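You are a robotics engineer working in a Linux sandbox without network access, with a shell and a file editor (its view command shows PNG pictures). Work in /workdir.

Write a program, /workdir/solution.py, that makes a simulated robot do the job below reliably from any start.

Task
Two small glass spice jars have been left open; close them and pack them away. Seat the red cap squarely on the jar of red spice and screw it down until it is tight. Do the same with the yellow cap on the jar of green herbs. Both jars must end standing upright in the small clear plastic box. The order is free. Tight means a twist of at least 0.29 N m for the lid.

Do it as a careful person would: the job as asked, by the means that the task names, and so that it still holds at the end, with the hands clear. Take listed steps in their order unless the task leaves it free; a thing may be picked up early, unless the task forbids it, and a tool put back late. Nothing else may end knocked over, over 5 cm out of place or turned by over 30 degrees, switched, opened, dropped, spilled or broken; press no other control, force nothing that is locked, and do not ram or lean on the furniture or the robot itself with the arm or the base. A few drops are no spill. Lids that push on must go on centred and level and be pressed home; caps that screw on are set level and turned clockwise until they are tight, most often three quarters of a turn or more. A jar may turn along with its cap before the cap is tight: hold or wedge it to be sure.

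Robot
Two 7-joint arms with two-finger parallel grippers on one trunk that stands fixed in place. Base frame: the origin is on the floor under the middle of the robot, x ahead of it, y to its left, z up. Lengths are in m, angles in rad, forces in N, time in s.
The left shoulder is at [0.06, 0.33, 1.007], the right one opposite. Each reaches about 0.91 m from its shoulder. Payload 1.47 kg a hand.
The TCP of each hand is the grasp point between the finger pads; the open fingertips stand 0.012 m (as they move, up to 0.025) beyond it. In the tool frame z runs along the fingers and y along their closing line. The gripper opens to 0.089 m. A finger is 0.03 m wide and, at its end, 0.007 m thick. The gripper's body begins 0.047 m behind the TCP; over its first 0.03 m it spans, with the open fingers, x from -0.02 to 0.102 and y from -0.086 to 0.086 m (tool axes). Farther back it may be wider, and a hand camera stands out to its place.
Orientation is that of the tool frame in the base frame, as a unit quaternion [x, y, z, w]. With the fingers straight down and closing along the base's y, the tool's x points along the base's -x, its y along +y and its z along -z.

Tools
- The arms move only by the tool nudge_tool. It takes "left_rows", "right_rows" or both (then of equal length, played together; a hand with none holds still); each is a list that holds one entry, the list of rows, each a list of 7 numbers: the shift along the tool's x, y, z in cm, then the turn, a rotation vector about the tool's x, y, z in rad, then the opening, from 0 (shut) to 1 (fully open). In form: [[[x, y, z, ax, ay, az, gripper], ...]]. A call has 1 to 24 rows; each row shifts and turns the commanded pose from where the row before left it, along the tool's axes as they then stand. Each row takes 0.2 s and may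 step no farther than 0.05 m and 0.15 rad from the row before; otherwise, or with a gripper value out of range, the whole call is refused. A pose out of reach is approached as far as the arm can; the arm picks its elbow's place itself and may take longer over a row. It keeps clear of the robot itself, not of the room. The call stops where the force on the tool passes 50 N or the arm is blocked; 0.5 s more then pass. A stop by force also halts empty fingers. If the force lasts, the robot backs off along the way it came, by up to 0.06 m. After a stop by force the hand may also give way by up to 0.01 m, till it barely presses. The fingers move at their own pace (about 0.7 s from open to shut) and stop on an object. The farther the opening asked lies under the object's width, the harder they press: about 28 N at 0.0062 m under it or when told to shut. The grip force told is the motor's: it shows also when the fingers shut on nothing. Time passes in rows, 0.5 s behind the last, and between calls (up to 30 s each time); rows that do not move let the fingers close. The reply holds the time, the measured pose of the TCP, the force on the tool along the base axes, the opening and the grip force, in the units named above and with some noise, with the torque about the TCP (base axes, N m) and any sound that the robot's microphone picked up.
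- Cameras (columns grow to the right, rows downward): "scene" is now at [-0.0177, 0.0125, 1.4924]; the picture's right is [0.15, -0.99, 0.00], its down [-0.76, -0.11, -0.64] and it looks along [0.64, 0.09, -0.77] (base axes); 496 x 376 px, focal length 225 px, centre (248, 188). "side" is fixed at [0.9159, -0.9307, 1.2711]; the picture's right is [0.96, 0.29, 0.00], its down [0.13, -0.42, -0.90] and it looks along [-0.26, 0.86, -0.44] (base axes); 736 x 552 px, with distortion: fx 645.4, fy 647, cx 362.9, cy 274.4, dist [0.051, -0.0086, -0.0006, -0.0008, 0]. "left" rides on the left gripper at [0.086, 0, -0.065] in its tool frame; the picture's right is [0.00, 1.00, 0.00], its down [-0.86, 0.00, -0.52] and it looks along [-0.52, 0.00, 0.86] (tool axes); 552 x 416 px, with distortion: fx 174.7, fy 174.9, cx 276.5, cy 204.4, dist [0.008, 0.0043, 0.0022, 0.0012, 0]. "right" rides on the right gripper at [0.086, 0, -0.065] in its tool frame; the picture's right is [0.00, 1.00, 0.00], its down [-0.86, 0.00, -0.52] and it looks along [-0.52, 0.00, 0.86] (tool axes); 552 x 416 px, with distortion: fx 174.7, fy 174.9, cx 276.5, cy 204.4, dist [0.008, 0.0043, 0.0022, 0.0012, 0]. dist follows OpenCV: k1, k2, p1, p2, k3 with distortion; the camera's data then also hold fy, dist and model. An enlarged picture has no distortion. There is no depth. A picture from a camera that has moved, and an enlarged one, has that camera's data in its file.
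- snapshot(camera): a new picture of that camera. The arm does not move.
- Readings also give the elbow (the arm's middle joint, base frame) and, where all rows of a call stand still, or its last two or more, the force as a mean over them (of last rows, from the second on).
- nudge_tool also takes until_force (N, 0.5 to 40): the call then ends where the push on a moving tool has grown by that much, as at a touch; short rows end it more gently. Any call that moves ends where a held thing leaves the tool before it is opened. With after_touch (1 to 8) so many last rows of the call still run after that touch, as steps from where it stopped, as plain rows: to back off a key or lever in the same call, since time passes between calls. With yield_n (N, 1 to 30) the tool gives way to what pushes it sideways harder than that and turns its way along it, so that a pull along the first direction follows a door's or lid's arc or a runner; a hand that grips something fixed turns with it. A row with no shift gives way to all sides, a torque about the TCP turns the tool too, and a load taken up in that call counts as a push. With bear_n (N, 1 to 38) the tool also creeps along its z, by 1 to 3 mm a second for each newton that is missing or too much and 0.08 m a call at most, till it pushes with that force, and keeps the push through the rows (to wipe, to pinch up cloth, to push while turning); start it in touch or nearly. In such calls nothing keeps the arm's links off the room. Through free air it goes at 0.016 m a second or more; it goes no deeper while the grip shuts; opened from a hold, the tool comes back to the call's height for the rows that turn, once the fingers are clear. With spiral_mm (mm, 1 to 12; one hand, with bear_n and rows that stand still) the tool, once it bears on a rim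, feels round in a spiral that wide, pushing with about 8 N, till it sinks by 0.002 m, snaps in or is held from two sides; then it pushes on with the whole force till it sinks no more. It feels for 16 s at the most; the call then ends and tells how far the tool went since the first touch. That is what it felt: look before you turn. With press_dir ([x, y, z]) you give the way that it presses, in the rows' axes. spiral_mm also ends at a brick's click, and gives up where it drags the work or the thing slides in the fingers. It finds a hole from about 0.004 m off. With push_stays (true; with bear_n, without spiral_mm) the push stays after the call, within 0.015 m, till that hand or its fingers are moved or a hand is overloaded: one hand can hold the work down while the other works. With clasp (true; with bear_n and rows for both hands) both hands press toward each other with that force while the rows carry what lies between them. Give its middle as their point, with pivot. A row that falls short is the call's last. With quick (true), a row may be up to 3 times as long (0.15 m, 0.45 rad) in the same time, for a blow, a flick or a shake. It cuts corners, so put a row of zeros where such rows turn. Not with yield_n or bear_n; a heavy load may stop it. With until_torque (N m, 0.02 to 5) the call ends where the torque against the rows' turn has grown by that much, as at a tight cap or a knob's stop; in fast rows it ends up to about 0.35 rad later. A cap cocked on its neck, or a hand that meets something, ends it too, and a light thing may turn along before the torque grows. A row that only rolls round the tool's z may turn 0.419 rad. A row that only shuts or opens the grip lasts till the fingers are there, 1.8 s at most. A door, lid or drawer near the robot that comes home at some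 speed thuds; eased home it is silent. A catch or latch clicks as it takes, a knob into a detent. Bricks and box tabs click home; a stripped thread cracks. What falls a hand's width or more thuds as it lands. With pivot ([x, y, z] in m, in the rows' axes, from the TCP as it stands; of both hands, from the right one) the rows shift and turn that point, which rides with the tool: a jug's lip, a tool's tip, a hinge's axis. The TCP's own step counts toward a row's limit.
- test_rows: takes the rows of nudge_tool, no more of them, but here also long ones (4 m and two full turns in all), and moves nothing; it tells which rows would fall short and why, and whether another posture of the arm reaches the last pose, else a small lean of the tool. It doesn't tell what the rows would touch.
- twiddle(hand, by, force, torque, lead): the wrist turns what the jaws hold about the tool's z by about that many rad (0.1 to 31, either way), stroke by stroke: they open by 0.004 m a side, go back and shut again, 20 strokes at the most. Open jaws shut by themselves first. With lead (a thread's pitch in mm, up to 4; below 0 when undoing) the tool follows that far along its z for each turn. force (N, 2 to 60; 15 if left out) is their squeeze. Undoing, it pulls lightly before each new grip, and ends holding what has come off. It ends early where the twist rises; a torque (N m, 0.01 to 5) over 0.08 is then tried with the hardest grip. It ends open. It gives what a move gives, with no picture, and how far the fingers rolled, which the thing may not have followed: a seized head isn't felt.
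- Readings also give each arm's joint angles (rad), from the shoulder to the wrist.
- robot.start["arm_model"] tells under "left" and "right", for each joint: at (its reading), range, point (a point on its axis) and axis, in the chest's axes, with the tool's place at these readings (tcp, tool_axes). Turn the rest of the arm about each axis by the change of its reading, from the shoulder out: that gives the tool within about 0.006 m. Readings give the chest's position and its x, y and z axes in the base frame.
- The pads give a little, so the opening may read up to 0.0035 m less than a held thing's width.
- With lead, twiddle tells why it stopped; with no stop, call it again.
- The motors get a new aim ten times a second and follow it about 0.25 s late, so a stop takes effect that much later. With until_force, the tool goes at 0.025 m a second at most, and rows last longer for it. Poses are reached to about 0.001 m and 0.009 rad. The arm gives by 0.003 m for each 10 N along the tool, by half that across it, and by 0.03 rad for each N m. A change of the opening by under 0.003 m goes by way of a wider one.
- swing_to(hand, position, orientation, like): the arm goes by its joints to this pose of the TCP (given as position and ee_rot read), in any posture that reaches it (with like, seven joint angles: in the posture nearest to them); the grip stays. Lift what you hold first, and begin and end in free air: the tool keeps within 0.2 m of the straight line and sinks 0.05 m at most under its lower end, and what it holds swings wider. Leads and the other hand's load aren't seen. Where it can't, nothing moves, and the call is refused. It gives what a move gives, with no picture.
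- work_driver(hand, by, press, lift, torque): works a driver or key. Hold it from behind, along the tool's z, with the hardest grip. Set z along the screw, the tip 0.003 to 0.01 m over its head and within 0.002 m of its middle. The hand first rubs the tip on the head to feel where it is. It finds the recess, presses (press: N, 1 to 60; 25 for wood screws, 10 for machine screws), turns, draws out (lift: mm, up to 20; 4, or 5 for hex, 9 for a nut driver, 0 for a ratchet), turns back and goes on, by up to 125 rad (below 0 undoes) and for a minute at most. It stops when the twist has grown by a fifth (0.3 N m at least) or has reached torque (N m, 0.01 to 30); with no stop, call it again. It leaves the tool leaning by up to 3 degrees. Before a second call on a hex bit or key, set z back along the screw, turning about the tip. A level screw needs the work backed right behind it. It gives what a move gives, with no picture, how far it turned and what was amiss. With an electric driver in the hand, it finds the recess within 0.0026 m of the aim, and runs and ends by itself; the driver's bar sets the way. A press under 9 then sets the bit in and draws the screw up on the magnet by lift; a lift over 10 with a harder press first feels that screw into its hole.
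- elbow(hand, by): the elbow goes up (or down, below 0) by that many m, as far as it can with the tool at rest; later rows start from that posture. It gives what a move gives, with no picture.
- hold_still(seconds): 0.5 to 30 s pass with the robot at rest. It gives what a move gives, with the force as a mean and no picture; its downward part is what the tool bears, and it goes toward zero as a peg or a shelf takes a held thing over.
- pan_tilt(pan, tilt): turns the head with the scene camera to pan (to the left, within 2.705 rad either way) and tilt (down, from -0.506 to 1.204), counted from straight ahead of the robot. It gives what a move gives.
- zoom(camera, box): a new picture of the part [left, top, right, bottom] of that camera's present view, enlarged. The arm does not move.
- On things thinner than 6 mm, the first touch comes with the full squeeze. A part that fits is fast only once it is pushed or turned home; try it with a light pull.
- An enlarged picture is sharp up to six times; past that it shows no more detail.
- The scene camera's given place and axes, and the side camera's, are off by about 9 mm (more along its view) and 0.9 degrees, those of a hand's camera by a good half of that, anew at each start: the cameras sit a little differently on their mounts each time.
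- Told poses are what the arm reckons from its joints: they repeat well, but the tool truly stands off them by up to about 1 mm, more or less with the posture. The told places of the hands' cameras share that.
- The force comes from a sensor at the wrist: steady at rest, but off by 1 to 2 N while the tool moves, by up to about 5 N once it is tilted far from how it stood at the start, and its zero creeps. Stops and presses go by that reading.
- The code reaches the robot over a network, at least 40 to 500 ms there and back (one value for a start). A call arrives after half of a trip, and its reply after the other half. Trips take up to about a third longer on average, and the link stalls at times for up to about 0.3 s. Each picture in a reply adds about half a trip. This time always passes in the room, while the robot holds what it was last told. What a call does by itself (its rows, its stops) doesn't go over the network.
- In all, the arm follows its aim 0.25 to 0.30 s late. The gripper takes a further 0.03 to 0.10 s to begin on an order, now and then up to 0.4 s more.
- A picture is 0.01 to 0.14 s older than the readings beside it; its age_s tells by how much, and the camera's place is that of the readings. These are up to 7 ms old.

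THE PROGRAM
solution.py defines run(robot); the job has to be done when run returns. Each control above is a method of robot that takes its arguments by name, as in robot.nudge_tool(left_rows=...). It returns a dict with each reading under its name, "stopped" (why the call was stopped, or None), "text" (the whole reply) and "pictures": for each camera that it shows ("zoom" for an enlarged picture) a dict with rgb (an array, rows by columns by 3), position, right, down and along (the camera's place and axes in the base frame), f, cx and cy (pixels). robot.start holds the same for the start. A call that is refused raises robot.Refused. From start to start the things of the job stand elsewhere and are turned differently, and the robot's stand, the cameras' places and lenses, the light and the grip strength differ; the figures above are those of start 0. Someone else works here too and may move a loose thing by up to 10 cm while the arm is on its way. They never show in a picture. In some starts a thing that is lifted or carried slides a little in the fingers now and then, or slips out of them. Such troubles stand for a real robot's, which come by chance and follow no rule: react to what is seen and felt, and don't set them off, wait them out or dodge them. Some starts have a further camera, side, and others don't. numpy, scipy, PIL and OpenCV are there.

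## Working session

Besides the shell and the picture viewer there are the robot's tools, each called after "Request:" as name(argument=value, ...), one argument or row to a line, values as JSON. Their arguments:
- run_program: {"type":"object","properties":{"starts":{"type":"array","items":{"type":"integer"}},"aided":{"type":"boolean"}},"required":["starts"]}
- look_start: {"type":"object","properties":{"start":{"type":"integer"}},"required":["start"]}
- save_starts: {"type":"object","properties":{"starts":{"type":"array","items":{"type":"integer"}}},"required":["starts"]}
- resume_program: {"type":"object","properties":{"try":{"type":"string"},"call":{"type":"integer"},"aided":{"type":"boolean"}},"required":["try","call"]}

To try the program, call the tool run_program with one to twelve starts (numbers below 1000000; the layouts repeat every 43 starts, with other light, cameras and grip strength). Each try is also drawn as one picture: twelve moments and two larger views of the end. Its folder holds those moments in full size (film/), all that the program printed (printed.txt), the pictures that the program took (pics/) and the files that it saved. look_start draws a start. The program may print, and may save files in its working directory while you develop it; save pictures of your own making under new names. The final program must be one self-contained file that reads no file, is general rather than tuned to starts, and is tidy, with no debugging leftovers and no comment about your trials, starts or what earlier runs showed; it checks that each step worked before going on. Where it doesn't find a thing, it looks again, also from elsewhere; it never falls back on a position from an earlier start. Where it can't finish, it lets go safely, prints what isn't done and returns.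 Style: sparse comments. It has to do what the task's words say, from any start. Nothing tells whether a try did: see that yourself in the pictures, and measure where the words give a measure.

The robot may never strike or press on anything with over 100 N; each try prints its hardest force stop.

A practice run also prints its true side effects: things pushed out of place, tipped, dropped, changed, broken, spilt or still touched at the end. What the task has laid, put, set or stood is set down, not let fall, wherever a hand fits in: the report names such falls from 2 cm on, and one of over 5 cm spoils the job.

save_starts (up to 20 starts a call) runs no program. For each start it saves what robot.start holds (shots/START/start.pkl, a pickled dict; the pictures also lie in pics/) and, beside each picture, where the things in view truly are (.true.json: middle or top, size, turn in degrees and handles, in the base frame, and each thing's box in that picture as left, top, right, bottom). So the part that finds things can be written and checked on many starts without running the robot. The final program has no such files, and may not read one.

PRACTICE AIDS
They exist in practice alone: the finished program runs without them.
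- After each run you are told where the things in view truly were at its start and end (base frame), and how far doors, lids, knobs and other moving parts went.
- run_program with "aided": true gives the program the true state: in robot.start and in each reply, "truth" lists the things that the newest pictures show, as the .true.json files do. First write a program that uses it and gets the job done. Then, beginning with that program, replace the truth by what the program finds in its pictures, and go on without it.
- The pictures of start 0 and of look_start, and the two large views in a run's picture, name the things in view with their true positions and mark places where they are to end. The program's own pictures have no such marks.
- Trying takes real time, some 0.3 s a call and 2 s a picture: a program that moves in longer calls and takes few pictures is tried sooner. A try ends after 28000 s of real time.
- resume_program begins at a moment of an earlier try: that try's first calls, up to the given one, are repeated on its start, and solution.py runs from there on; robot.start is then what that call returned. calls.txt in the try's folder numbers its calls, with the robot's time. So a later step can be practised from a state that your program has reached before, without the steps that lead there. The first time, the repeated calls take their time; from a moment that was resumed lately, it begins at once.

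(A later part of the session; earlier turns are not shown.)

```bash
cd /workdir && cat src/c1_view.py src/c2_find.py
```

```text
def ramp(x, zero, one):
    return np.clip((x - zero) / (one - zero), 0, 1)


# Colours by log(R/G), log(G/B) and log brightness against the table's.
WOOD = np.array([0.63, 0.30])
COLOURS = {
    "red": lambda a, b, v: ramp(a - b, 0.5, 0.7) * ramp(v, -1.2, -0.8),
    "yellow": lambda a, b, v: ramp(b - a, 0.0, 0.25) * ramp(a + 0.3 * v, 0.05, 0.17) * ramp(v, -0.7, -0.4),
    "spice": lambda a, b, v: ramp(a + 0.15 * v, 0.68, 0.82) * ramp(b, 0.12, 0.22) * ramp(v, -1.0, -0.6),
    "herbs": lambda a, b, v: ramp(b - a, 0.12, 0.32) * ramp(a + 0.3 * v, 0.22, 0.1),
    "haze": lambda a, b, v: ramp(a, 0.48, 0.33) * ramp(b, 0.25, 0.15) * ramp(v, -0.9, -0.6) * ramp(v, 0.85, 0.65),
    "label": lambda a, b, v: ramp(a, 0.42, 0.28) * ramp(b, 0.35, 0.22) * ramp(v, -0.8, -0.4),
    "table": lambda a, b, v: ramp(a, 0.33, 0.43) * ramp(a - b, 0.65, 0.52) * ramp(b, 0.08, 0.15) * ramp(v, -1.4, -1.0),
}


class View:
    """One picture with its camera, and the robot's own balls at that moment."""

    def __init__(self, picture, side=None, mount=np.zeros(6), own=()):
        self.rgb, self.side = picture["rgb"].astype(np.float32), side
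        self.told = np.array(picture["position"]), np.column_stack([picture[k] for k in ("right", "down", "along")])
        self.f = np.array([picture["f"], picture.get("fy", picture["f"])])
        self.centre = np.array([picture["cx"], picture["cy"]]) - 0.5
        self.dist = np.array(picture.get("dist", np.zeros(5)), float)
        self.size = np.array(self.rgb.shape[1::-1])
        self.remount(mount)
        self.open = self.unhidden(own)
        light = np.log(cv2.GaussianBlur(self.rgb, (0, 0), max(0.7, self.f[0] / 500)) + 4)
        self.tint = np.dstack([light[..., 0] - light[..., 1], light[..., 1] - light[..., 2], light[..., 0]])
        wood = self.woody()
        self.wood = np.median(self.tint[wood], 0) if wood.mean() > 0.03 else np.float32([*WOOD, 4.8])
        self.cast, self.maps = self.wood[:2] - WOOD, {}

    def placed(self, mount):
        return self.told[0] + self.told[1] @ mount[:3], self.told[1] @ turn(mount[3:])

    def remount(self, mount):
        self.eye, self.axes = self.placed(mount)

    def project(self, points):
        local = (points - self.eye) @ self.axes
        depth = np.maximum(local[..., 2], 1e-3)
        x, y = np.clip(local[..., 0] / depth, -3, 3), np.clip(local[..., 1] / depth, -3, 3)
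        k1, k2, p1, p2, k3 = self.dist
        r = x * x + y * y
        radial = 1 + r * (k1 + r * (k2 + r * k3))
        u = x * radial + 2 * p1 * x * y + p2 * (r + 2 * x * x)
        v = y * radial + 2 * p2 * x * y + p1 * (r + 2 * y * y)
        return np.where(local[..., 2:] > 1e-3, np.stack([u, v], -1) * self.f + self.centre, -100)

    def rays(self, pixels):
        flat = cv2.undistortPoints(((pixels - self.centre) / self.f).reshape(-1, 1, 2), np.eye(3), self.dist)[:, 0]
        return unit(np.column_stack([flat, np.ones(len(flat))])) @ self.axes.T

    def unhidden(self, own):
        columns, rows = self.size // 4
        pixels = (np.stack(np.meshgrid(np.arange(columns), np.arange(rows)), -1) + 0.5) * self.size / [columns, rows]
        rays, free = self.rays(pixels), np.ones(rows * columns, bool)
        for centres, radii in own:
            offsets = centres - self.eye
            far = np.linalg.norm(offsets, axis=1)
            ahead = (far > radii + 0.012) & (offsets @ self.axes[:, 2] > 0)
            sine = np.minimum((radii[ahead] + 0.004) / far[ahead], 1)
            free &= (rays @ unit(offsets[ahead]).T < np.sqrt(1 - sine ** 2)).all(1)
        return cv2.resize(free.reshape(rows, columns).astype(np.float32), tuple(self.size))

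    def read(self, image, pixels):
        flat = pixels.reshape(-1, 2).astype(np.float32)
        padded = np.resize(flat, (len(flat) // 1000 + 1, 1000, 2))
        values = cv2.remap(image, padded, None, cv2.INTER_LINEAR)
        return values.reshape(-1, *image.shape[2:])[:len(flat)].reshape(*pixels.shape[:-1], *image.shape[2:])

    def at(self, image, points):
        return self.read(image, self.project(points))

    def woody(self):
        red, warm, light = self.tint.transpose(2, 0, 1)
        return (red > 0.38) & (red < 0.95) & (warm > 0.2 * red) & (warm < 0.55) & (light > 3.7) & (self.open > 0.5)

    def colour(self, *names):
        """How well each pixel fits one of the named colours, with the camera's cast taken out."""
        if names not in self.maps:
            tint = (self.tint - np.float32([*self.cast, self.wood[2]])).transpose(2, 0, 1)
            self.maps[names] = np.max([COLOURS[name](*tint) for name in names], 0).astype(np.float32)
        return self.maps[names]


def plane(xs, ys, z):
    return np.stack(np.meshgrid(xs, ys, [z], indexing="ij"), -1)[:, :, 0]


def grain(view, grid):
    """The table's grain as this view shows it on the grid, and where it is shown well."""
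    pixels = view.project(grid)
    light = view.read(np.log(view.rgb.sum(2) + 12), pixels)
    offsets = view.eye - grid
    clear = (view.read(view.woody().astype(np.float32), pixels) > 0.9) & (np.linalg.norm(offsets, axis=2) < 0.6)
    weight = ndimage.binary_erosion(clear, iterations=2).astype(np.float32)
    fine, coarse = (cv2.GaussianBlur(light * weight, (0, 0), s) / (cv2.GaussianBlur(weight, (0, 0), s) + 1e-4) for s in (1, 5))
    return (fine - coarse) * weight, weight


def grain_matches(views, grid, reach):
    """Rays of the same table spots in pairs of views."""
    half, found = 18, []
    edge = half + reach
    grains = [grain(view, grid) for view in views]
    cover = np.array([cv2.blur(weight, (2 * half + 1,) * 2) for _, weight in grains])
    for i in range(edge, grid.shape[0] - edge, half):
        for j in range(edge, grid.shape[1] - edge, half):
            seeing = np.flatnonzero(cover[:, i, j] > 0.85)
            for a, b in ((a, b) for a in seeing for b in seeing if a < b):
                patch = grains[a][0][i - half:i + half + 1, j - half:j + half + 1]
                fit = cv2.matchTemplate(grains[b][0][i - edge:i + edge + 1, j - edge:j + edge + 1], patch, cv2.TM_CCOEFF_NORMED)
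                u, v = np.unravel_index(fit.argmax(), fit.shape)
                if fit[u, v] < 0.6 or not (0 < u < 2 * reach and 0 < v < 2 * reach):
                    continue
                slope = np.gradient(fit[u - 1:u + 2, v - 1:v + 2].astype(float))
                cross = (slope[0][1, 2] - slope[0][1, 0]) / 2
                bend = -np.array([[2 * (slope[0][2, 1] - slope[0][1, 1]), cross], [cross, 2 * (slope[1][1, 2] - slope[1][1, 1])]])
                if np.linalg.eigvalsh(bend)[0] < 1e-3:
                    continue
                shift = np.array([u, v]) - reach + np.linalg.solve(bend, [slope[0][1, 1], slope[1][1, 1]])
                there = grid[i, j] + [*shift * (grid[1, 0, 0] - grid[0, 0, 0]), 0]
                found.append((a, b, (grid[i, j] - views[a].eye) @ views[a].axes, (there - views[b].eye) @ views[b].axes,
                              np.linalg.cholesky(bend / 0.1).T))
    return [np.array(column) for column in zip(*found)]


def calibrate(views, level):
    """How each hand camera sits on its mount, and the table's height, from the grain seen in several views."""
    sides = ("left", "right")
    middle = np.mean([view.eye for view in views], 0)
    span = np.arange(-0.6, 0.6, 0.002)
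    x = np.append(np.zeros(12), level)
    spread = np.array(([0.004] * 3 + [0.007] * 3) * 2 + [0.03])
    start = x.copy()

    def mounts(x):
        return {side: x[6 * k:6 * k + 6] for k, side in enumerate(sides)}

    def misfit(x):
        eyes, axes = map(np.array, zip(*(view.placed(mounts(x)[view.side]) for view in views)))
        spots = []
        for index, local in ((a, rays_a), (b, rays_b)):
            rays = np.einsum("nij,nj->ni", axes[index], local)
            spots.append(eyes[index] + rays * ((x[12] - eyes[index, 2]) / rays[:, 2])[:, None])
        shrink = (middle[2] - level) / (middle[2] - x[12])
        error = np.einsum("nij,nj->ni", weights, (spots[0] - spots[1])[:, :2]) * shrink
        return np.concatenate([error.ravel() / 0.0006, (x - start) / spread])

    for reach, scale in ((14, 3.0), (6, 1.0), (3, 1.0)):
        matches = grain_matches(views, plane(middle[0] + span, middle[1] + span, x[12]), reach)
        if not matches or len(matches[0]) < 60:
            raise Failed("too little of the table is in view to calibrate the cameras")
        a, b, rays_a, rays_b, weights = matches
        x = optimize.least_squares(misfit, x, x_scale=spread, loss="cauchy", f_scale=scale).x
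        for view in views:
            view.remount(mounts(x)[view.side])
    return mounts(x), x[12]


def ring(radius, z, half=(0, 0)):
    """A circle, or a rectangle with its corners rounded by the radius."""
    angles = (np.arange(32) + 0.5) * np.pi / 16
    around = np.column_stack([np.cos(angles), np.sin(angles)])
    return np.column_stack([radius * around + np.sign(around) * half, np.full(32, z)])


def drum(radius, low, high):
    return np.vstack([ring(radius, low), ring(radius, high)])


def lattice(*spans):
    return np.stack(np.meshgrid(*spans, indexing="ij"), -1).reshape(-1, len(spans))


def placed(points, P, R):
    return points @ R.swapaxes(-1, -2) + P[..., None, :]


class Part:
    """A convex solid, the colours along its outline, and spots that show the first of them.

    Its measures take a view and a stack of poses, and give a share and how much of it could be seen.
    """

    def __init__(self, corners, colours, spots):
        self.corners, self.colours, self.spots = corners, colours, spots

    def outline(self, view, P, R):
        """Pixels of the outline at nearby poses, and the pixel step per metre outward."""
        p, axes = P[len(P) // 2], R[len(P) // 2]
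        pixels = view.project(placed(self.corners, p, axes))
        hull = cv2.convexHull(pixels.astype(np.float32), returnPoints=False)[:, 0]
        hull = np.append(hull, hull[0])
        sides = np.diff(pixels[hull], axis=0)
        arc = np.append(0, np.cumsum(np.linalg.norm(sides, axis=1) + 1e-9))
        along = (np.arange(64) + 0.5) / 64 * arc[-1]
        points = np.column_stack([np.interp(along, arc, column) for column in self.corners[hull].T])
        outward = unit(sides[np.searchsorted(arc, along) - 1] @ [[0, -1], [1, 0]] + 1e-12)
        depth = np.maximum((placed(points, p, axes) - view.eye) @ view.axes[:, 2], 0.02)
        return view.project(placed(points, P, R)), outward * view.f[0] / depth[:, None]

    def filled(self, view, P, R):
        pixels = view.project(placed(self.spots, P, R))
        seen = view.read(view.open, pixels)
        return (seen * view.read(view.colour(self.colours[0]), pixels)).mean(1), seen.mean(1)

    def edged(self, view, P, R, blur=0.003):
        pixels, outward = self.outline(view, P, R)
        step = outward * np.maximum(blur, 1.1 / np.linalg.norm(outward, axis=1))[:, None]
        inner, outer = pixels - step, pixels + step
        seen = view.read(view.open, inner) * view.read(view.open, outer)
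        change = np.linalg.norm((view.read(view.tint, inner) - view.read(view.tint, outer)) * [1, 1, 0.5], axis=2)
        return (seen * view.read(view.colour(*self.colours), inner) * change / (change + 0.2)).mean(1), seen.mean(1)

    def alone(self, view, P, R):
        pixels, outward = self.outline(view, P, R)
        seen = view.read(view.open, pixels + 0.009 * outward)
        return (seen * (1 - view.read(view.colour(self.colours[0]), pixels + 0.009 * outward))).mean(1), seen.mean(1)


def agreement(measure, views, P, R, **options):
    """Mean of a measure over the views that show the poses, near views counting more."""
    total, weight = np.zeros(len(P)), np.full(len(P), 0.15)
    for view in views:
        share, seen = measure(view, P, R, **options)
        near = np.clip(0.35 / np.linalg.norm(P - view.eye, axis=1), 0, 1.5) ** 2
        total, weight = total + near * share, weight + near * seen
    return total / weight


def likeness(parts, views, P, R, blur=0.003):
    edges = np.mean([agreement(part.edged, views, P, R, blur=blur) for part in parts])
    return np.sqrt(edges * agreement(parts[0].filled, views, P, R) * agreement(parts[0].alone, views, P, R))[0]


def settle(parts, views, poses, x, spread):
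    """Refine the numbers x of a pose on ever finer lattices; gives them and how well the parts fit."""
    x, spread = np.array(x, float), np.array(spread, float)
    steps = lattice(*[np.linspace(-1, 1, 7 if len(x) < 3 else 5)] * len(x))
    while spread[0] > 0.0003:
        P, R = poses(x + steps * spread)
        blur = np.clip(0.6 * spread[0], 0.001, 0.008)
        x = x + spread * steps[sum(agreement(part.edged, views, P, R, blur=blur) for part in parts).argmax()]
        spread *= 0.4 if len(x) < 3 else 0.55
    return x, likeness(parts, views, *poses(x[None]))


def cap_part(colour, low=0.0):
    return Part(drum(CAP_R, low, low + CAP_H), [colour], np.vstack([ring(0.012, low + CAP_H)[::4], [0, 0, low + CAP_H / 2]]))


class Thing:
    """One of the job's things, and where it was last seen: p is the middle of its foot."""

    SPACING, SPREAD, TURNS, HALO, CROWDED = 0.007, [0.012, 0.012], [], 3.0, 0.5

    def __init__(self, name, part, radius, height, least):
        self.name, self.parts, self.radius, self.height, self.least = name, [part], radius, height, least
        self.p, self.R = None, np.eye(3)

    def poses(self, X, level):
        turns = X[:, 2:] * UP if X.shape[1] > 2 else np.zeros((len(X), 3))
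        return np.column_stack([X[:, :2], np.full(len(X), level)]), turn(turns)

    def adopt(self, x, level):
        self.p, self.R = (stack[0] for stack in self.poses(x[None], level))

    def confirm(self, views):
        """Refine its place, if the views show it about where it is thought to be."""
        x, level = [*self.p[:2], bearing(self.R[:, 0])][:len(self.SPREAD)], self.p[2]
        x, fit = settle(self.parts, views, lambda X: self.poses(X, level), x, self.SPREAD)
        if fit > self.least:
            self.adopt(x, level)
        return fit > self.least

    def find(self, views, room):
        """Search the open table for it."""
        low, high = room.bounds()
        X = lattice(*(np.arange(a, b, self.SPACING) for a, b in zip(low, high)), *self.TURNS)
        X = X[room.read(room.edge, X) > 0.005]
        X = X[room.read(room.bulky, X) < self.CROWDED]
        P, R = self.poses(X, room.level)
        around = Part(None, self.parts[0].colours, self.parts[0].spots[::2] * [self.HALO, self.HALO, 1])
        promise = agreement(self.parts[0].filled, views, P, R) * (1 - agreement(around.filled, views, P, R))
        guesses = []
        while promise.max() > 0.1 and len(guesses) < 30:
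            i = promise.argmax()
            guesses.append((likeness(self.parts, views, P[i, None], R[i, None], 0.005), i))
            promise[np.linalg.norm(P - P[i], axis=1) < 0.6 * self.radius] = 0
        fits = [settle(self.parts, views, lambda X: self.poses(X, room.level), X[i], self.SPREAD) for _, i in sorted(guesses)[-4:]]
        x, fit = max(fits, key=lambda found: found[1], default=(None, 0))
        if fit > self.least:
            self.adopt(x, room.level)
        return fit > self.least

    def distance(self, points):
        local = (points - self.p) @ self.R
        beside = np.hypot(local[..., 0], local[..., 1]) - self.radius
        beyond = np.abs(local[..., 2] - self.height / 2) - self.height / 2
        return np.hypot(np.maximum(beside, 0), np.maximum(beyond, 0))

    def covers(self, points, margin):
        return self.distance(points) < margin

    def balls(self):
        """Balls that cover it, in its own frame."""
        layers = np.linspace(0.009, self.height - 0.009, int(self.height / 0.02) + 1)
        return np.array([[*p, 0.009] for z in layers for p in ring(self.radius - 0.008, z)[::4]])


class Cap(Thing):
    def __init__(self, colour):
        super().__init__(f"{colour} cap", cap_part(colour), CAP_R, CAP_H, 0.45)
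        self.colour = colour


class Jar(Thing):
    def __init__(self, contents, cap):
        body = Part(drum(JAR_R - 0.001, 0.002, 0.067), [contents, "label"], np.vstack([ring(0.01, 0.066)[::4], [0, 0, 0.066]]))
        super().__init__(f"jar of {contents}", body, JAR_R, JAR_H, 0.29)
        self.body, self.cap = body, cap
        self.capped = self.tight = self.packed = False

    def wear_cap(self, capped):
        self.capped, self.height = capped, CLOSED_H if capped else JAR_H
        self.parts = [cap_part(self.cap.colour, CLOSED_H - CAP_H)] * capped + [self.body]
        self.cap.p = None


class Box(Thing):
    SPACING, SPREAD, TURNS, HALO, CROWDED = 0.015, [0.015, 0.015, 0.3], [np.arange(6) * np.pi / 6], 2.0, 2.0

    def __init__(self):
        rim, floor = ring(0.02, BOX_H, BOX_RIM - 0.02), ring(0.015, 0.0, BOX_FLOOR - 0.013)
        walls = Part(np.vstack([rim, floor]), ["haze"], (0.7 * rim + 0.3 * floor)[::2] * [0.92, 0.86, 1])
        super().__init__("box", walls, BOX_RIM[0], BOX_H, 0.42)

    def outside(self, points, rise):
        """Signed distance from the walls at that share of their height."""
        corner = np.abs((points - self.p) @ self.R[:, :2]) - BOX_FLOOR - rise * (BOX_RIM - BOX_FLOOR) + 0.015
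        return np.linalg.norm(np.maximum(corner, 0), axis=-1) + np.minimum(corner.max(-1), 0) - 0.015

    def distance(self, points):
        height = points[..., 2] - self.p[2]
        wall = np.hypot(self.outside(points, np.clip(height / BOX_H, 0, 1)[..., None]), np.maximum(height - BOX_H, 0))
        return np.minimum(wall, np.hypot(self.outside(points, 1), height - BOX_H))

    def covers(self, points, margin):
        return self.outside(points, 1) < margin
```

```bash
cd /workdir && cat src/c3_room.py src/d_plan.py src/e_look.py
```

```text
def patches(mask, least):
    labels, _ = ndimage.label(mask)
    return [labels == k for k, size in enumerate(np.bincount(labels.ravel())) if k and size > least]


class Room:
    """The table, the job's things, and as obstacles all the space through which no view has seen bare wood."""

    CELL, TALL = 0.01, 0.16

    def __init__(self, level, things):
        self.level, self.things, self.field = level, things, None
        self.grid = plane(np.arange(-0.1, 1.3, self.CELL / 2), np.arange(-1.3, 1.0, self.CELL / 2), level)
        self.voxels = self.grid[::2, ::2, None] + (np.arange(self.CELL / 2, self.TALL, self.CELL)[:, None] * UP)
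        self.bare, self.cover = np.zeros((2, *self.grid.shape[:2]))
        self.free = np.zeros(self.voxels.shape[:3])
        self.known = np.zeros(self.grid.shape[:2], bool)

    def carve(self, view):
        wood = cv2.erode(view.colour("table") * view.open, np.ones((2, 2)))
        pixels = view.project(self.grid)
        self.bare += view.read(wood, pixels)
        self.cover += view.read(view.open, pixels) / np.linalg.norm(self.grid - view.eye, axis=2) ** 3
        solid = self.free < 0.9
        self.free[solid] += view.at(wood, self.voxels[solid])

    def wood(self):
        pieces = patches(ndimage.binary_opening(self.bare > 0.9, iterations=5), 400)
        if not pieces:
            raise Failed("no table is in view")
        largest = max(piece.sum() for piece in pieces)
        return np.any([piece for piece in pieces if piece.sum() > 0.2 * largest], 0)

    def bounds(self):
        spots = self.grid[self.wood(), :2]
        return spots.min(0) - 0.05, spots.max(0) + 0.05

    def update(self):
        sides = spatial.ConvexHull(self.grid[self.wood(), :2][::3]).equations
        beyond = self.grid[..., :2] @ sides[:, :2].T + sides[:, 2]
        self.edge = -beyond.max(2)
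        aisle = (beyond[..., sides[:, 2] > 0].max(2) > -0.015) & ((self.cover > 0) | (self.grid[..., 0] < 0.2))
        for thing in self.things:
            if thing.p is not None:
                self.known |= thing.covers(self.grid, 0.02)
        taken = sum(patches((self.bare < 0.9) & ~self.known & ~aisle, 12), np.zeros_like(aisle))
        glass = self.under_glass(taken & (self.edge > 0.02))
        taken |= glass > 0
        self.bulky = sum(patches(taken & (self.edge > 0.02), 800), np.zeros_like(aisle))
        tops = ((self.free < 0.9) * np.arange(1, self.free.shape[2] + 1)).max(2)
        self.tops = np.maximum(tops, 2 + glass[::2, ::2] / self.CELL) * ndimage.binary_dilation(taken)[::2, ::2]
        self.field = (ndimage.distance_transform_edt(np.arange(30) >= self.tops[..., None]) - 0.5) * self.CELL

    def under_glass(self, taken):
        """Wood within a thin round rim lies under a glass lid: the height to allow for it."""
        height = np.zeros(taken.shape)
        for patch in patches(taken, 150):
            spots = self.grid[patch, :2]
            middle, radius = cv2.minEnclosingCircle(spots.astype(np.float32))
            if 0.07 < radius < 0.17 and np.median(np.linalg.norm(spots - middle, axis=1)) > 0.82 * radius:
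                height = np.maximum(height, 0.4 * (radius - np.linalg.norm(self.grid[..., :2] - middle, axis=2)))
        return height

    def read(self, chart, places):
        index = (places[:, :2] - self.grid[0, 0, :2]).T / (self.CELL / 2)
        return ndimage.map_coordinates(chart.astype(float), index, order=1)

    def distance(self, points, skip=()):
        """From points to the nearest thing on the table."""
        if self.field is None:
            return points[..., 2] - self.level - self.TALL
        index = (points - self.voxels[0, 0, 0]) / self.CELL
        distance = ndimage.map_coordinates(self.field, np.moveaxis(index, -1, 0), order=1, mode="nearest")
        for thing in self.things:
            if thing.p is not None and thing not in skip:
                distance = np.minimum(distance, thing.distance(points))
        return distance

    def gap(self, centres, radii, skip=(), skimming=False):
        """Smallest gap of each stack of balls. The table's height is well known, so a hand at work may skim it."""
        over = centres[..., 2] - radii - self.level
        return np.minimum(self.distance(centres, skip) - radii, 8 * over + 0.008 if skimming else over).min(1)

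    def standing_room(self, places, skip=()):
        """How far places on the table are from its edge and from other things."""
        inside = [thing.covers(places, 0) for thing in self.things if thing.p is not None and thing not in skip]
        return np.minimum(self.read(self.edge, places), self.distance(places + 0.015 * UP, skip)) * ~np.any(inside, 0)


def apart(centres, radii, others, sizes):
    """Smallest gap between each stack of balls and the other balls."""
    others = np.broadcast_to(others, (1, *others.shape[-2:])) if others.ndim == 2 else others
    square = (centres ** 2).sum(2)[:, :, None] + (others ** 2).sum(2)[:, None] - 2 * centres @ others.swapaxes(1, 2)
    return (np.sqrt(np.maximum(square, 0)) - radii[:, None] - sizes).min((1, 2))


def between(p0, R0, p1, R1):
    """Poses along straight moves, for stacks of poses."""
    angle = turn_of(R0.swapaxes(1, 2) @ R1)
    n = int(max(np.linalg.norm(p1 - p0, axis=1).max() / 0.025, np.linalg.norm(angle, axis=1).max() / 0.2)) + 1
    return [(p0 + t * (p1 - p0), R0 @ turn(t * angle)) for t in np.arange(1, n + 1) / n]


class Plan:
    def __init__(self, index, poses, postures, ease, score):
        self.index, self.poses, self.postures, self.ease, self.score = index, poses, postures, ease, score


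class Planner:
    """Finds postures and ways that keep an arm clear of the room, of itself and of the other arm."""

    LINKS, TRUNK = 25, 11
    MAST = np.array(line([-0.06, 0, 0.8], [-0.04, 0, 1.5], 12, 0.07))

    def __init__(self, room):
        self.room, self.random = room, np.random.default_rng(0)

    def clearance(self, arm, q, hand, other, skip=(), skimming=False):
        centres, radii = arm.balls(q, hand)
        links, trunk = self.LINKS, self.TRUNK
        return np.minimum.reduce([
            self.room.gap(centres[:, links:], radii[links:], skip, skimming),
            self.room.gap(centres[:, 7:links], radii[7:links], skip) - 0.01,
            apart(centres[:, 7:], radii[7:], self.MAST[:, :3], self.MAST[:, 3]),
            apart(centres[:, 19:], radii[19:], centres[:, :trunk - 3], radii[:trunk - 3]),
            0.8 - (np.abs(centres[..., 1]) + radii)[:, :links - 6].max(1),
            apart(centres[:, 7:links], radii[7:links], *other) - 0.01,
            apart(centres[:, links:], radii[links:], *other) + 0.012])

    def ease(self, arm, q, hand, other, skip):
        """From 0 (just possible) to 1 (ample room all round)."""
        return np.minimum.reduce([self.clearance(arm, q, hand, other, skip, True) / 0.03, (arm.slack(q) - 0.06) / 0.4,
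                                  (0.6485 - arm.stretch(q)) / 0.012, np.ones(len(q))])

    def plans(self, arm, paths, hands, liking=None, other=None, from_here=False, tried=40):
        """Ways along the paths (lists of poses joined by straight moves), the best first.

        hands gives, for the move to each pose, the hand's balls and the things that it may touch.
        """
        P = np.array([[p for p, _ in path] for path in paths])
        A = np.array([[R for _, R in path] for path in paths])
        liking = np.zeros(len(paths)) if liking is None else np.array(liking, float)
        other = other or arm.other.shape()
        legs = [[(P[:, 0], A[:, 0])]] + [between(P[:, k - 1], A[:, k - 1], P[:, k], A[:, k]) for k in range(1, P.shape[1])]
        wrist = np.linalg.norm(P - 0.247 * A[..., 2] - arm.shoulder, axis=2)
        room = np.minimum((0.725 - wrist.max(1)) / 0.012, 1)
        close = spatial.distance.cdist(other[0], P.reshape(-1, 3)[::7]).min(1).argsort()
        near = [column[close[:40]] for column in other]
        for leg, (hand, skip) in zip(legs, hands):
            for p, R in leg:
                alive = room > 0
                if alive.any():
                    centres = placed(hand[:, :3], p[alive], R[alive])
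                    gap = np.minimum(self.room.gap(centres, hand[:, 3], skip, True), apart(centres, hand[:, 3], *near) + 0.012)
                    room[alive] = np.minimum(room[alive], gap / 0.03)
        index = np.argsort(-(room + liking))
        index = index[room[index] > 0][:None if from_here else tried]
        if not len(index):
            return []
        if from_here:
            q = np.tile(arm.q, (len(index), 1))
        else:
            seeds = max(16, 500 // len(index))
            q = self.random.uniform(0.8 * arm.low, 0.8 * arm.high, (len(index), seeds, 7))
            q[:, 0], q[:, 1:4] = arm.q, arm.q + self.random.normal(0, 0.5, (len(index), 3, 7))
            q, index = q.reshape(-1, 7), np.repeat(index, seeds)
        q, fine = arm.solve(q, P[index, 0], A[index, 0], 40)
        effort = 0.04 * np.linalg.norm((q - arm.q) * [1.5, 1.5, 1, 1, 0.7, 0.7, 0.4], axis=1)
        ease, postures = np.where(fine, 1.0, -1.0), np.zeros((len(q), 0, 7))
        for k, (leg, (hand, skip)) in enumerate(zip(legs, hands)):
            for p, R in leg:
                keep = np.argsort(-(np.minimum(ease, room[index]) + liking[index] - effort))
                keep = keep[ease[keep] > 0][:200 if k else None]
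                if not len(keep):
                    return []
                q, index, effort, ease, postures = q[keep], index[keep], effort[keep], ease[keep], postures[keep]
                after, fine = arm.solve(q, p[index], R[index], 6)
                fine &= np.abs(after - q).max(1) < 0.45
                q = after
                ease = np.where(fine, np.minimum(ease, self.ease(arm, q, hand, other, skip)), -1)
            postures = np.concatenate([postures, q[:, None]], 1)
        score = ease + liking[index] - effort
        return [Plan(index[i], paths[index[i]], postures[i], ease[i], score[i]) for i in np.argsort(-score) if ease[i] > 0]

    def route(self, arm, goal):
        """Postures that lead from the present one to the goal."""
        hand, other = arm.hand(), arm.other.shape()
        start = arm.q
        ends = self.clearance(arm, np.array([start, goal]), hand, other)

        def free(a, b):
            q = np.linspace(a, b, int(np.abs(b - a).max() / 0.04) + 2)
            near = np.array([np.abs(q - start).max(1), np.abs(q - goal).max(1)])
            needed = np.minimum((ends[:, None] - 0.004 + 0.05 * near).min(0), 0.04)
            return all((self.clearance(arm, q[k::4], hand, other) > needed[k::4]).all() for k in range(min(4, len(q))))

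        if free(start, goal):
            return [goal]
        vias = (start + goal) / 2 + self.random.normal(0, 1, (600, 7)) * np.linspace(0.15, 1.0, 600)[:, None]
        vias = vias[(arm.slack(vias) > 0.1) & (self.clearance(arm, vias, hand, other) > 0.05)]
        vias = vias[np.argsort(np.linalg.norm(vias - start, axis=1) + np.linalg.norm(vias - goal, axis=1))]
        outward, inward = [], []
        for via in vias[:200]:
            first, last = free(start, via), free(via, goal)
            if first and last:
                return [via, goal]
            outward += [via] * first
            inward += [via] * last
        for a in outward[:12]:
            for b in inward[:12]:
                if free(a, b):
                    return [a, b, goal]
        return None

    def travel(self, arm, plans):
        """Bring the arm to the beginning of the best plan that it can get to."""
        for plan in plans[:6]:
            route = self.route(arm, plan.postures[0])
            if route:
                for a, b in zip([arm.q] + route, route):
                    for q in np.linspace(a, b, int(np.abs(b - a).max() / 1.3) + 2)[1:]:
                        arm.swing(q)
                return plan
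        raise Blocked(f"no clear way for the {arm.side} arm")


DOWN = np.pi / 2
COMPASS = np.arange(12) * np.pi / 6


class Scout:
    """Looks at the table with the hands' cameras."""

    def __init__(self, link, arms, things):
        self.link, self.arms, self.things = link, arms, things
        self.room = Room(USUAL_TABLE, things)
        self.planner = Planner(self.room)

    def view(self, arm, picture=None, loads=False):
        """A new view; with loads, what the hands hold counts as seen rather than as hiding the table."""
        picture = picture or self.link.call("snapshot", camera=arm.side)["pictures"][arm.side]
        own = [each.shape(hand=hand_balls(each.width) if loads else None) for each in self.arms]
        view = View(picture, arm.side, arm.mount, own)
        if arm.cast is not None:
            view.cast = arm.cast
        if not loads:
            self.room.carve(view)
        return view

    def park(self, arm):
        side = np.sign(arm.shoulder[1])
        places = [arm.shoulder + offset for offset in ([0.26, 0.08 * side, 0.10], [0.30, 0.12 * side, 0.12])]
        if min(np.linalg.norm(arm.p - place) for place in places) > 0.02:
            paths = [[(place, facing(azimuth, DOWN))] for place in places for azimuth in COMPASS]
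            self.planner.travel(arm, self.planner.plans(arm, paths, [(arm.hand(), ())]))

    def look_at(self, arm, target, aside, pitch, distance):
        """A view of the target from about this direction, counted from the shoulder's, in a list; none if out of reach."""
        self.park(arm.other)
        radial = bearing(target - arm.shoulder)
        choices = lattice([0, -0.3, 0.3, -0.6, 0.6], [0, -0.17, 0.17], [0, 0.06, 0.12, 0.2])
        axes = [facing(radial + aside + yaw, pitch + lean) for yaw, lean, _ in choices]
        paths = [[(target - back * heading(radial) - R @ (distance * GAZE + CAMERA), R)] for R, back in zip(axes, choices[:, 2])]
        plans = self.planner.plans(arm, paths, [(arm.hand(), ())], -np.abs(choices) @ [1, 1.4, 3])
        try:
            self.planner.travel(arm, [plan for plan in plans if plan.ease > 0.5])
        except Blocked:
            return []
        return [self.view(arm)]

    def reachable(self, arm):
        return self.room.wood() & (np.linalg.norm((self.room.grid - arm.shoulder)[..., :2], axis=2) < 0.85)

    def look_further(self, arm):
        """A view of the part of the table that has been seen least."""
        wanted = ndimage.binary_erosion(self.reachable(arm), iterations=8)
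        cover = np.where(wanted, ndimage.uniform_filter(self.room.cover, 17), np.inf)
        return self.look_at(arm, self.room.grid.reshape(-1, 3)[cover.argmin()], 0, 0.8, 0.4) if wanted.any() else []

    def survey(self):
        pictures = self.link.robot.start["pictures"]
        views = [self.view(arm, pictures[arm.side]) for arm in self.arms]
        self.room.carve(View(pictures["scene"]))
        for arm in self.arms[::-1]:
            middle = self.room.grid[self.reachable(arm)].mean(0)
            for direction in ((1.3, 0.84, 0.40), (0, 0.96, 0.42), (-1.3, 0.84, 0.40), (np.pi, DOWN, 0.38)):
                views += self.look_at(arm, middle, *direction)
            views += self.look_further(arm)
        mounts, level = calibrate(views, self.room.level)
        self.room = self.planner.room = Room(level, self.things)
        for arm in self.arms:
            own = [view for view in views if view.side == arm.side]
            arm.mount, arm.cast = mounts[arm.side], np.median([view.cast for view in own], 0)
            for view in own:
                view.cast, view.maps = arm.cast, {}
                self.room.carve(view)
        self.room.update()
        for thing in self.things:
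            thing.find(views, self.room)
        self.room.update()

    def nearest(self, place):
        return min(self.arms, key=lambda arm: np.linalg.norm(arm.shoulder - place))

    def tour(self, place):
        """Ever more views: first about the place, if there is one, then of all the table, then from other sides."""
        if place is not None:
            arm = self.nearest(place)
            yield self.look_at(arm, place, 0.8, 1.0, 0.32) + self.look_at(arm, place, -0.8, 1.0, 0.32)
            yield self.look_at(arm, place, np.pi, DOWN, 0.34)
        self.room.cover[self.room.edge > 0] = 1e-3
        for arm in self.arms * 2:
            yield self.look_further(arm) + self.look_further(arm)

    def seek(self, things, place):
        """Look until the things are found anew."""
        for thing in things:
            thing.p = None
        views = []
        for more in self.tour(place):
            views = views[-4:] + more
            self.room.update()
            if len(views) > 1 and all([thing.p is not None or thing.find(views, self.room) for thing in things]):
                return self.room.update()
        raise Failed("I can't find the " + " or the ".join(thing.name for thing in things if thing.p is None))
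```

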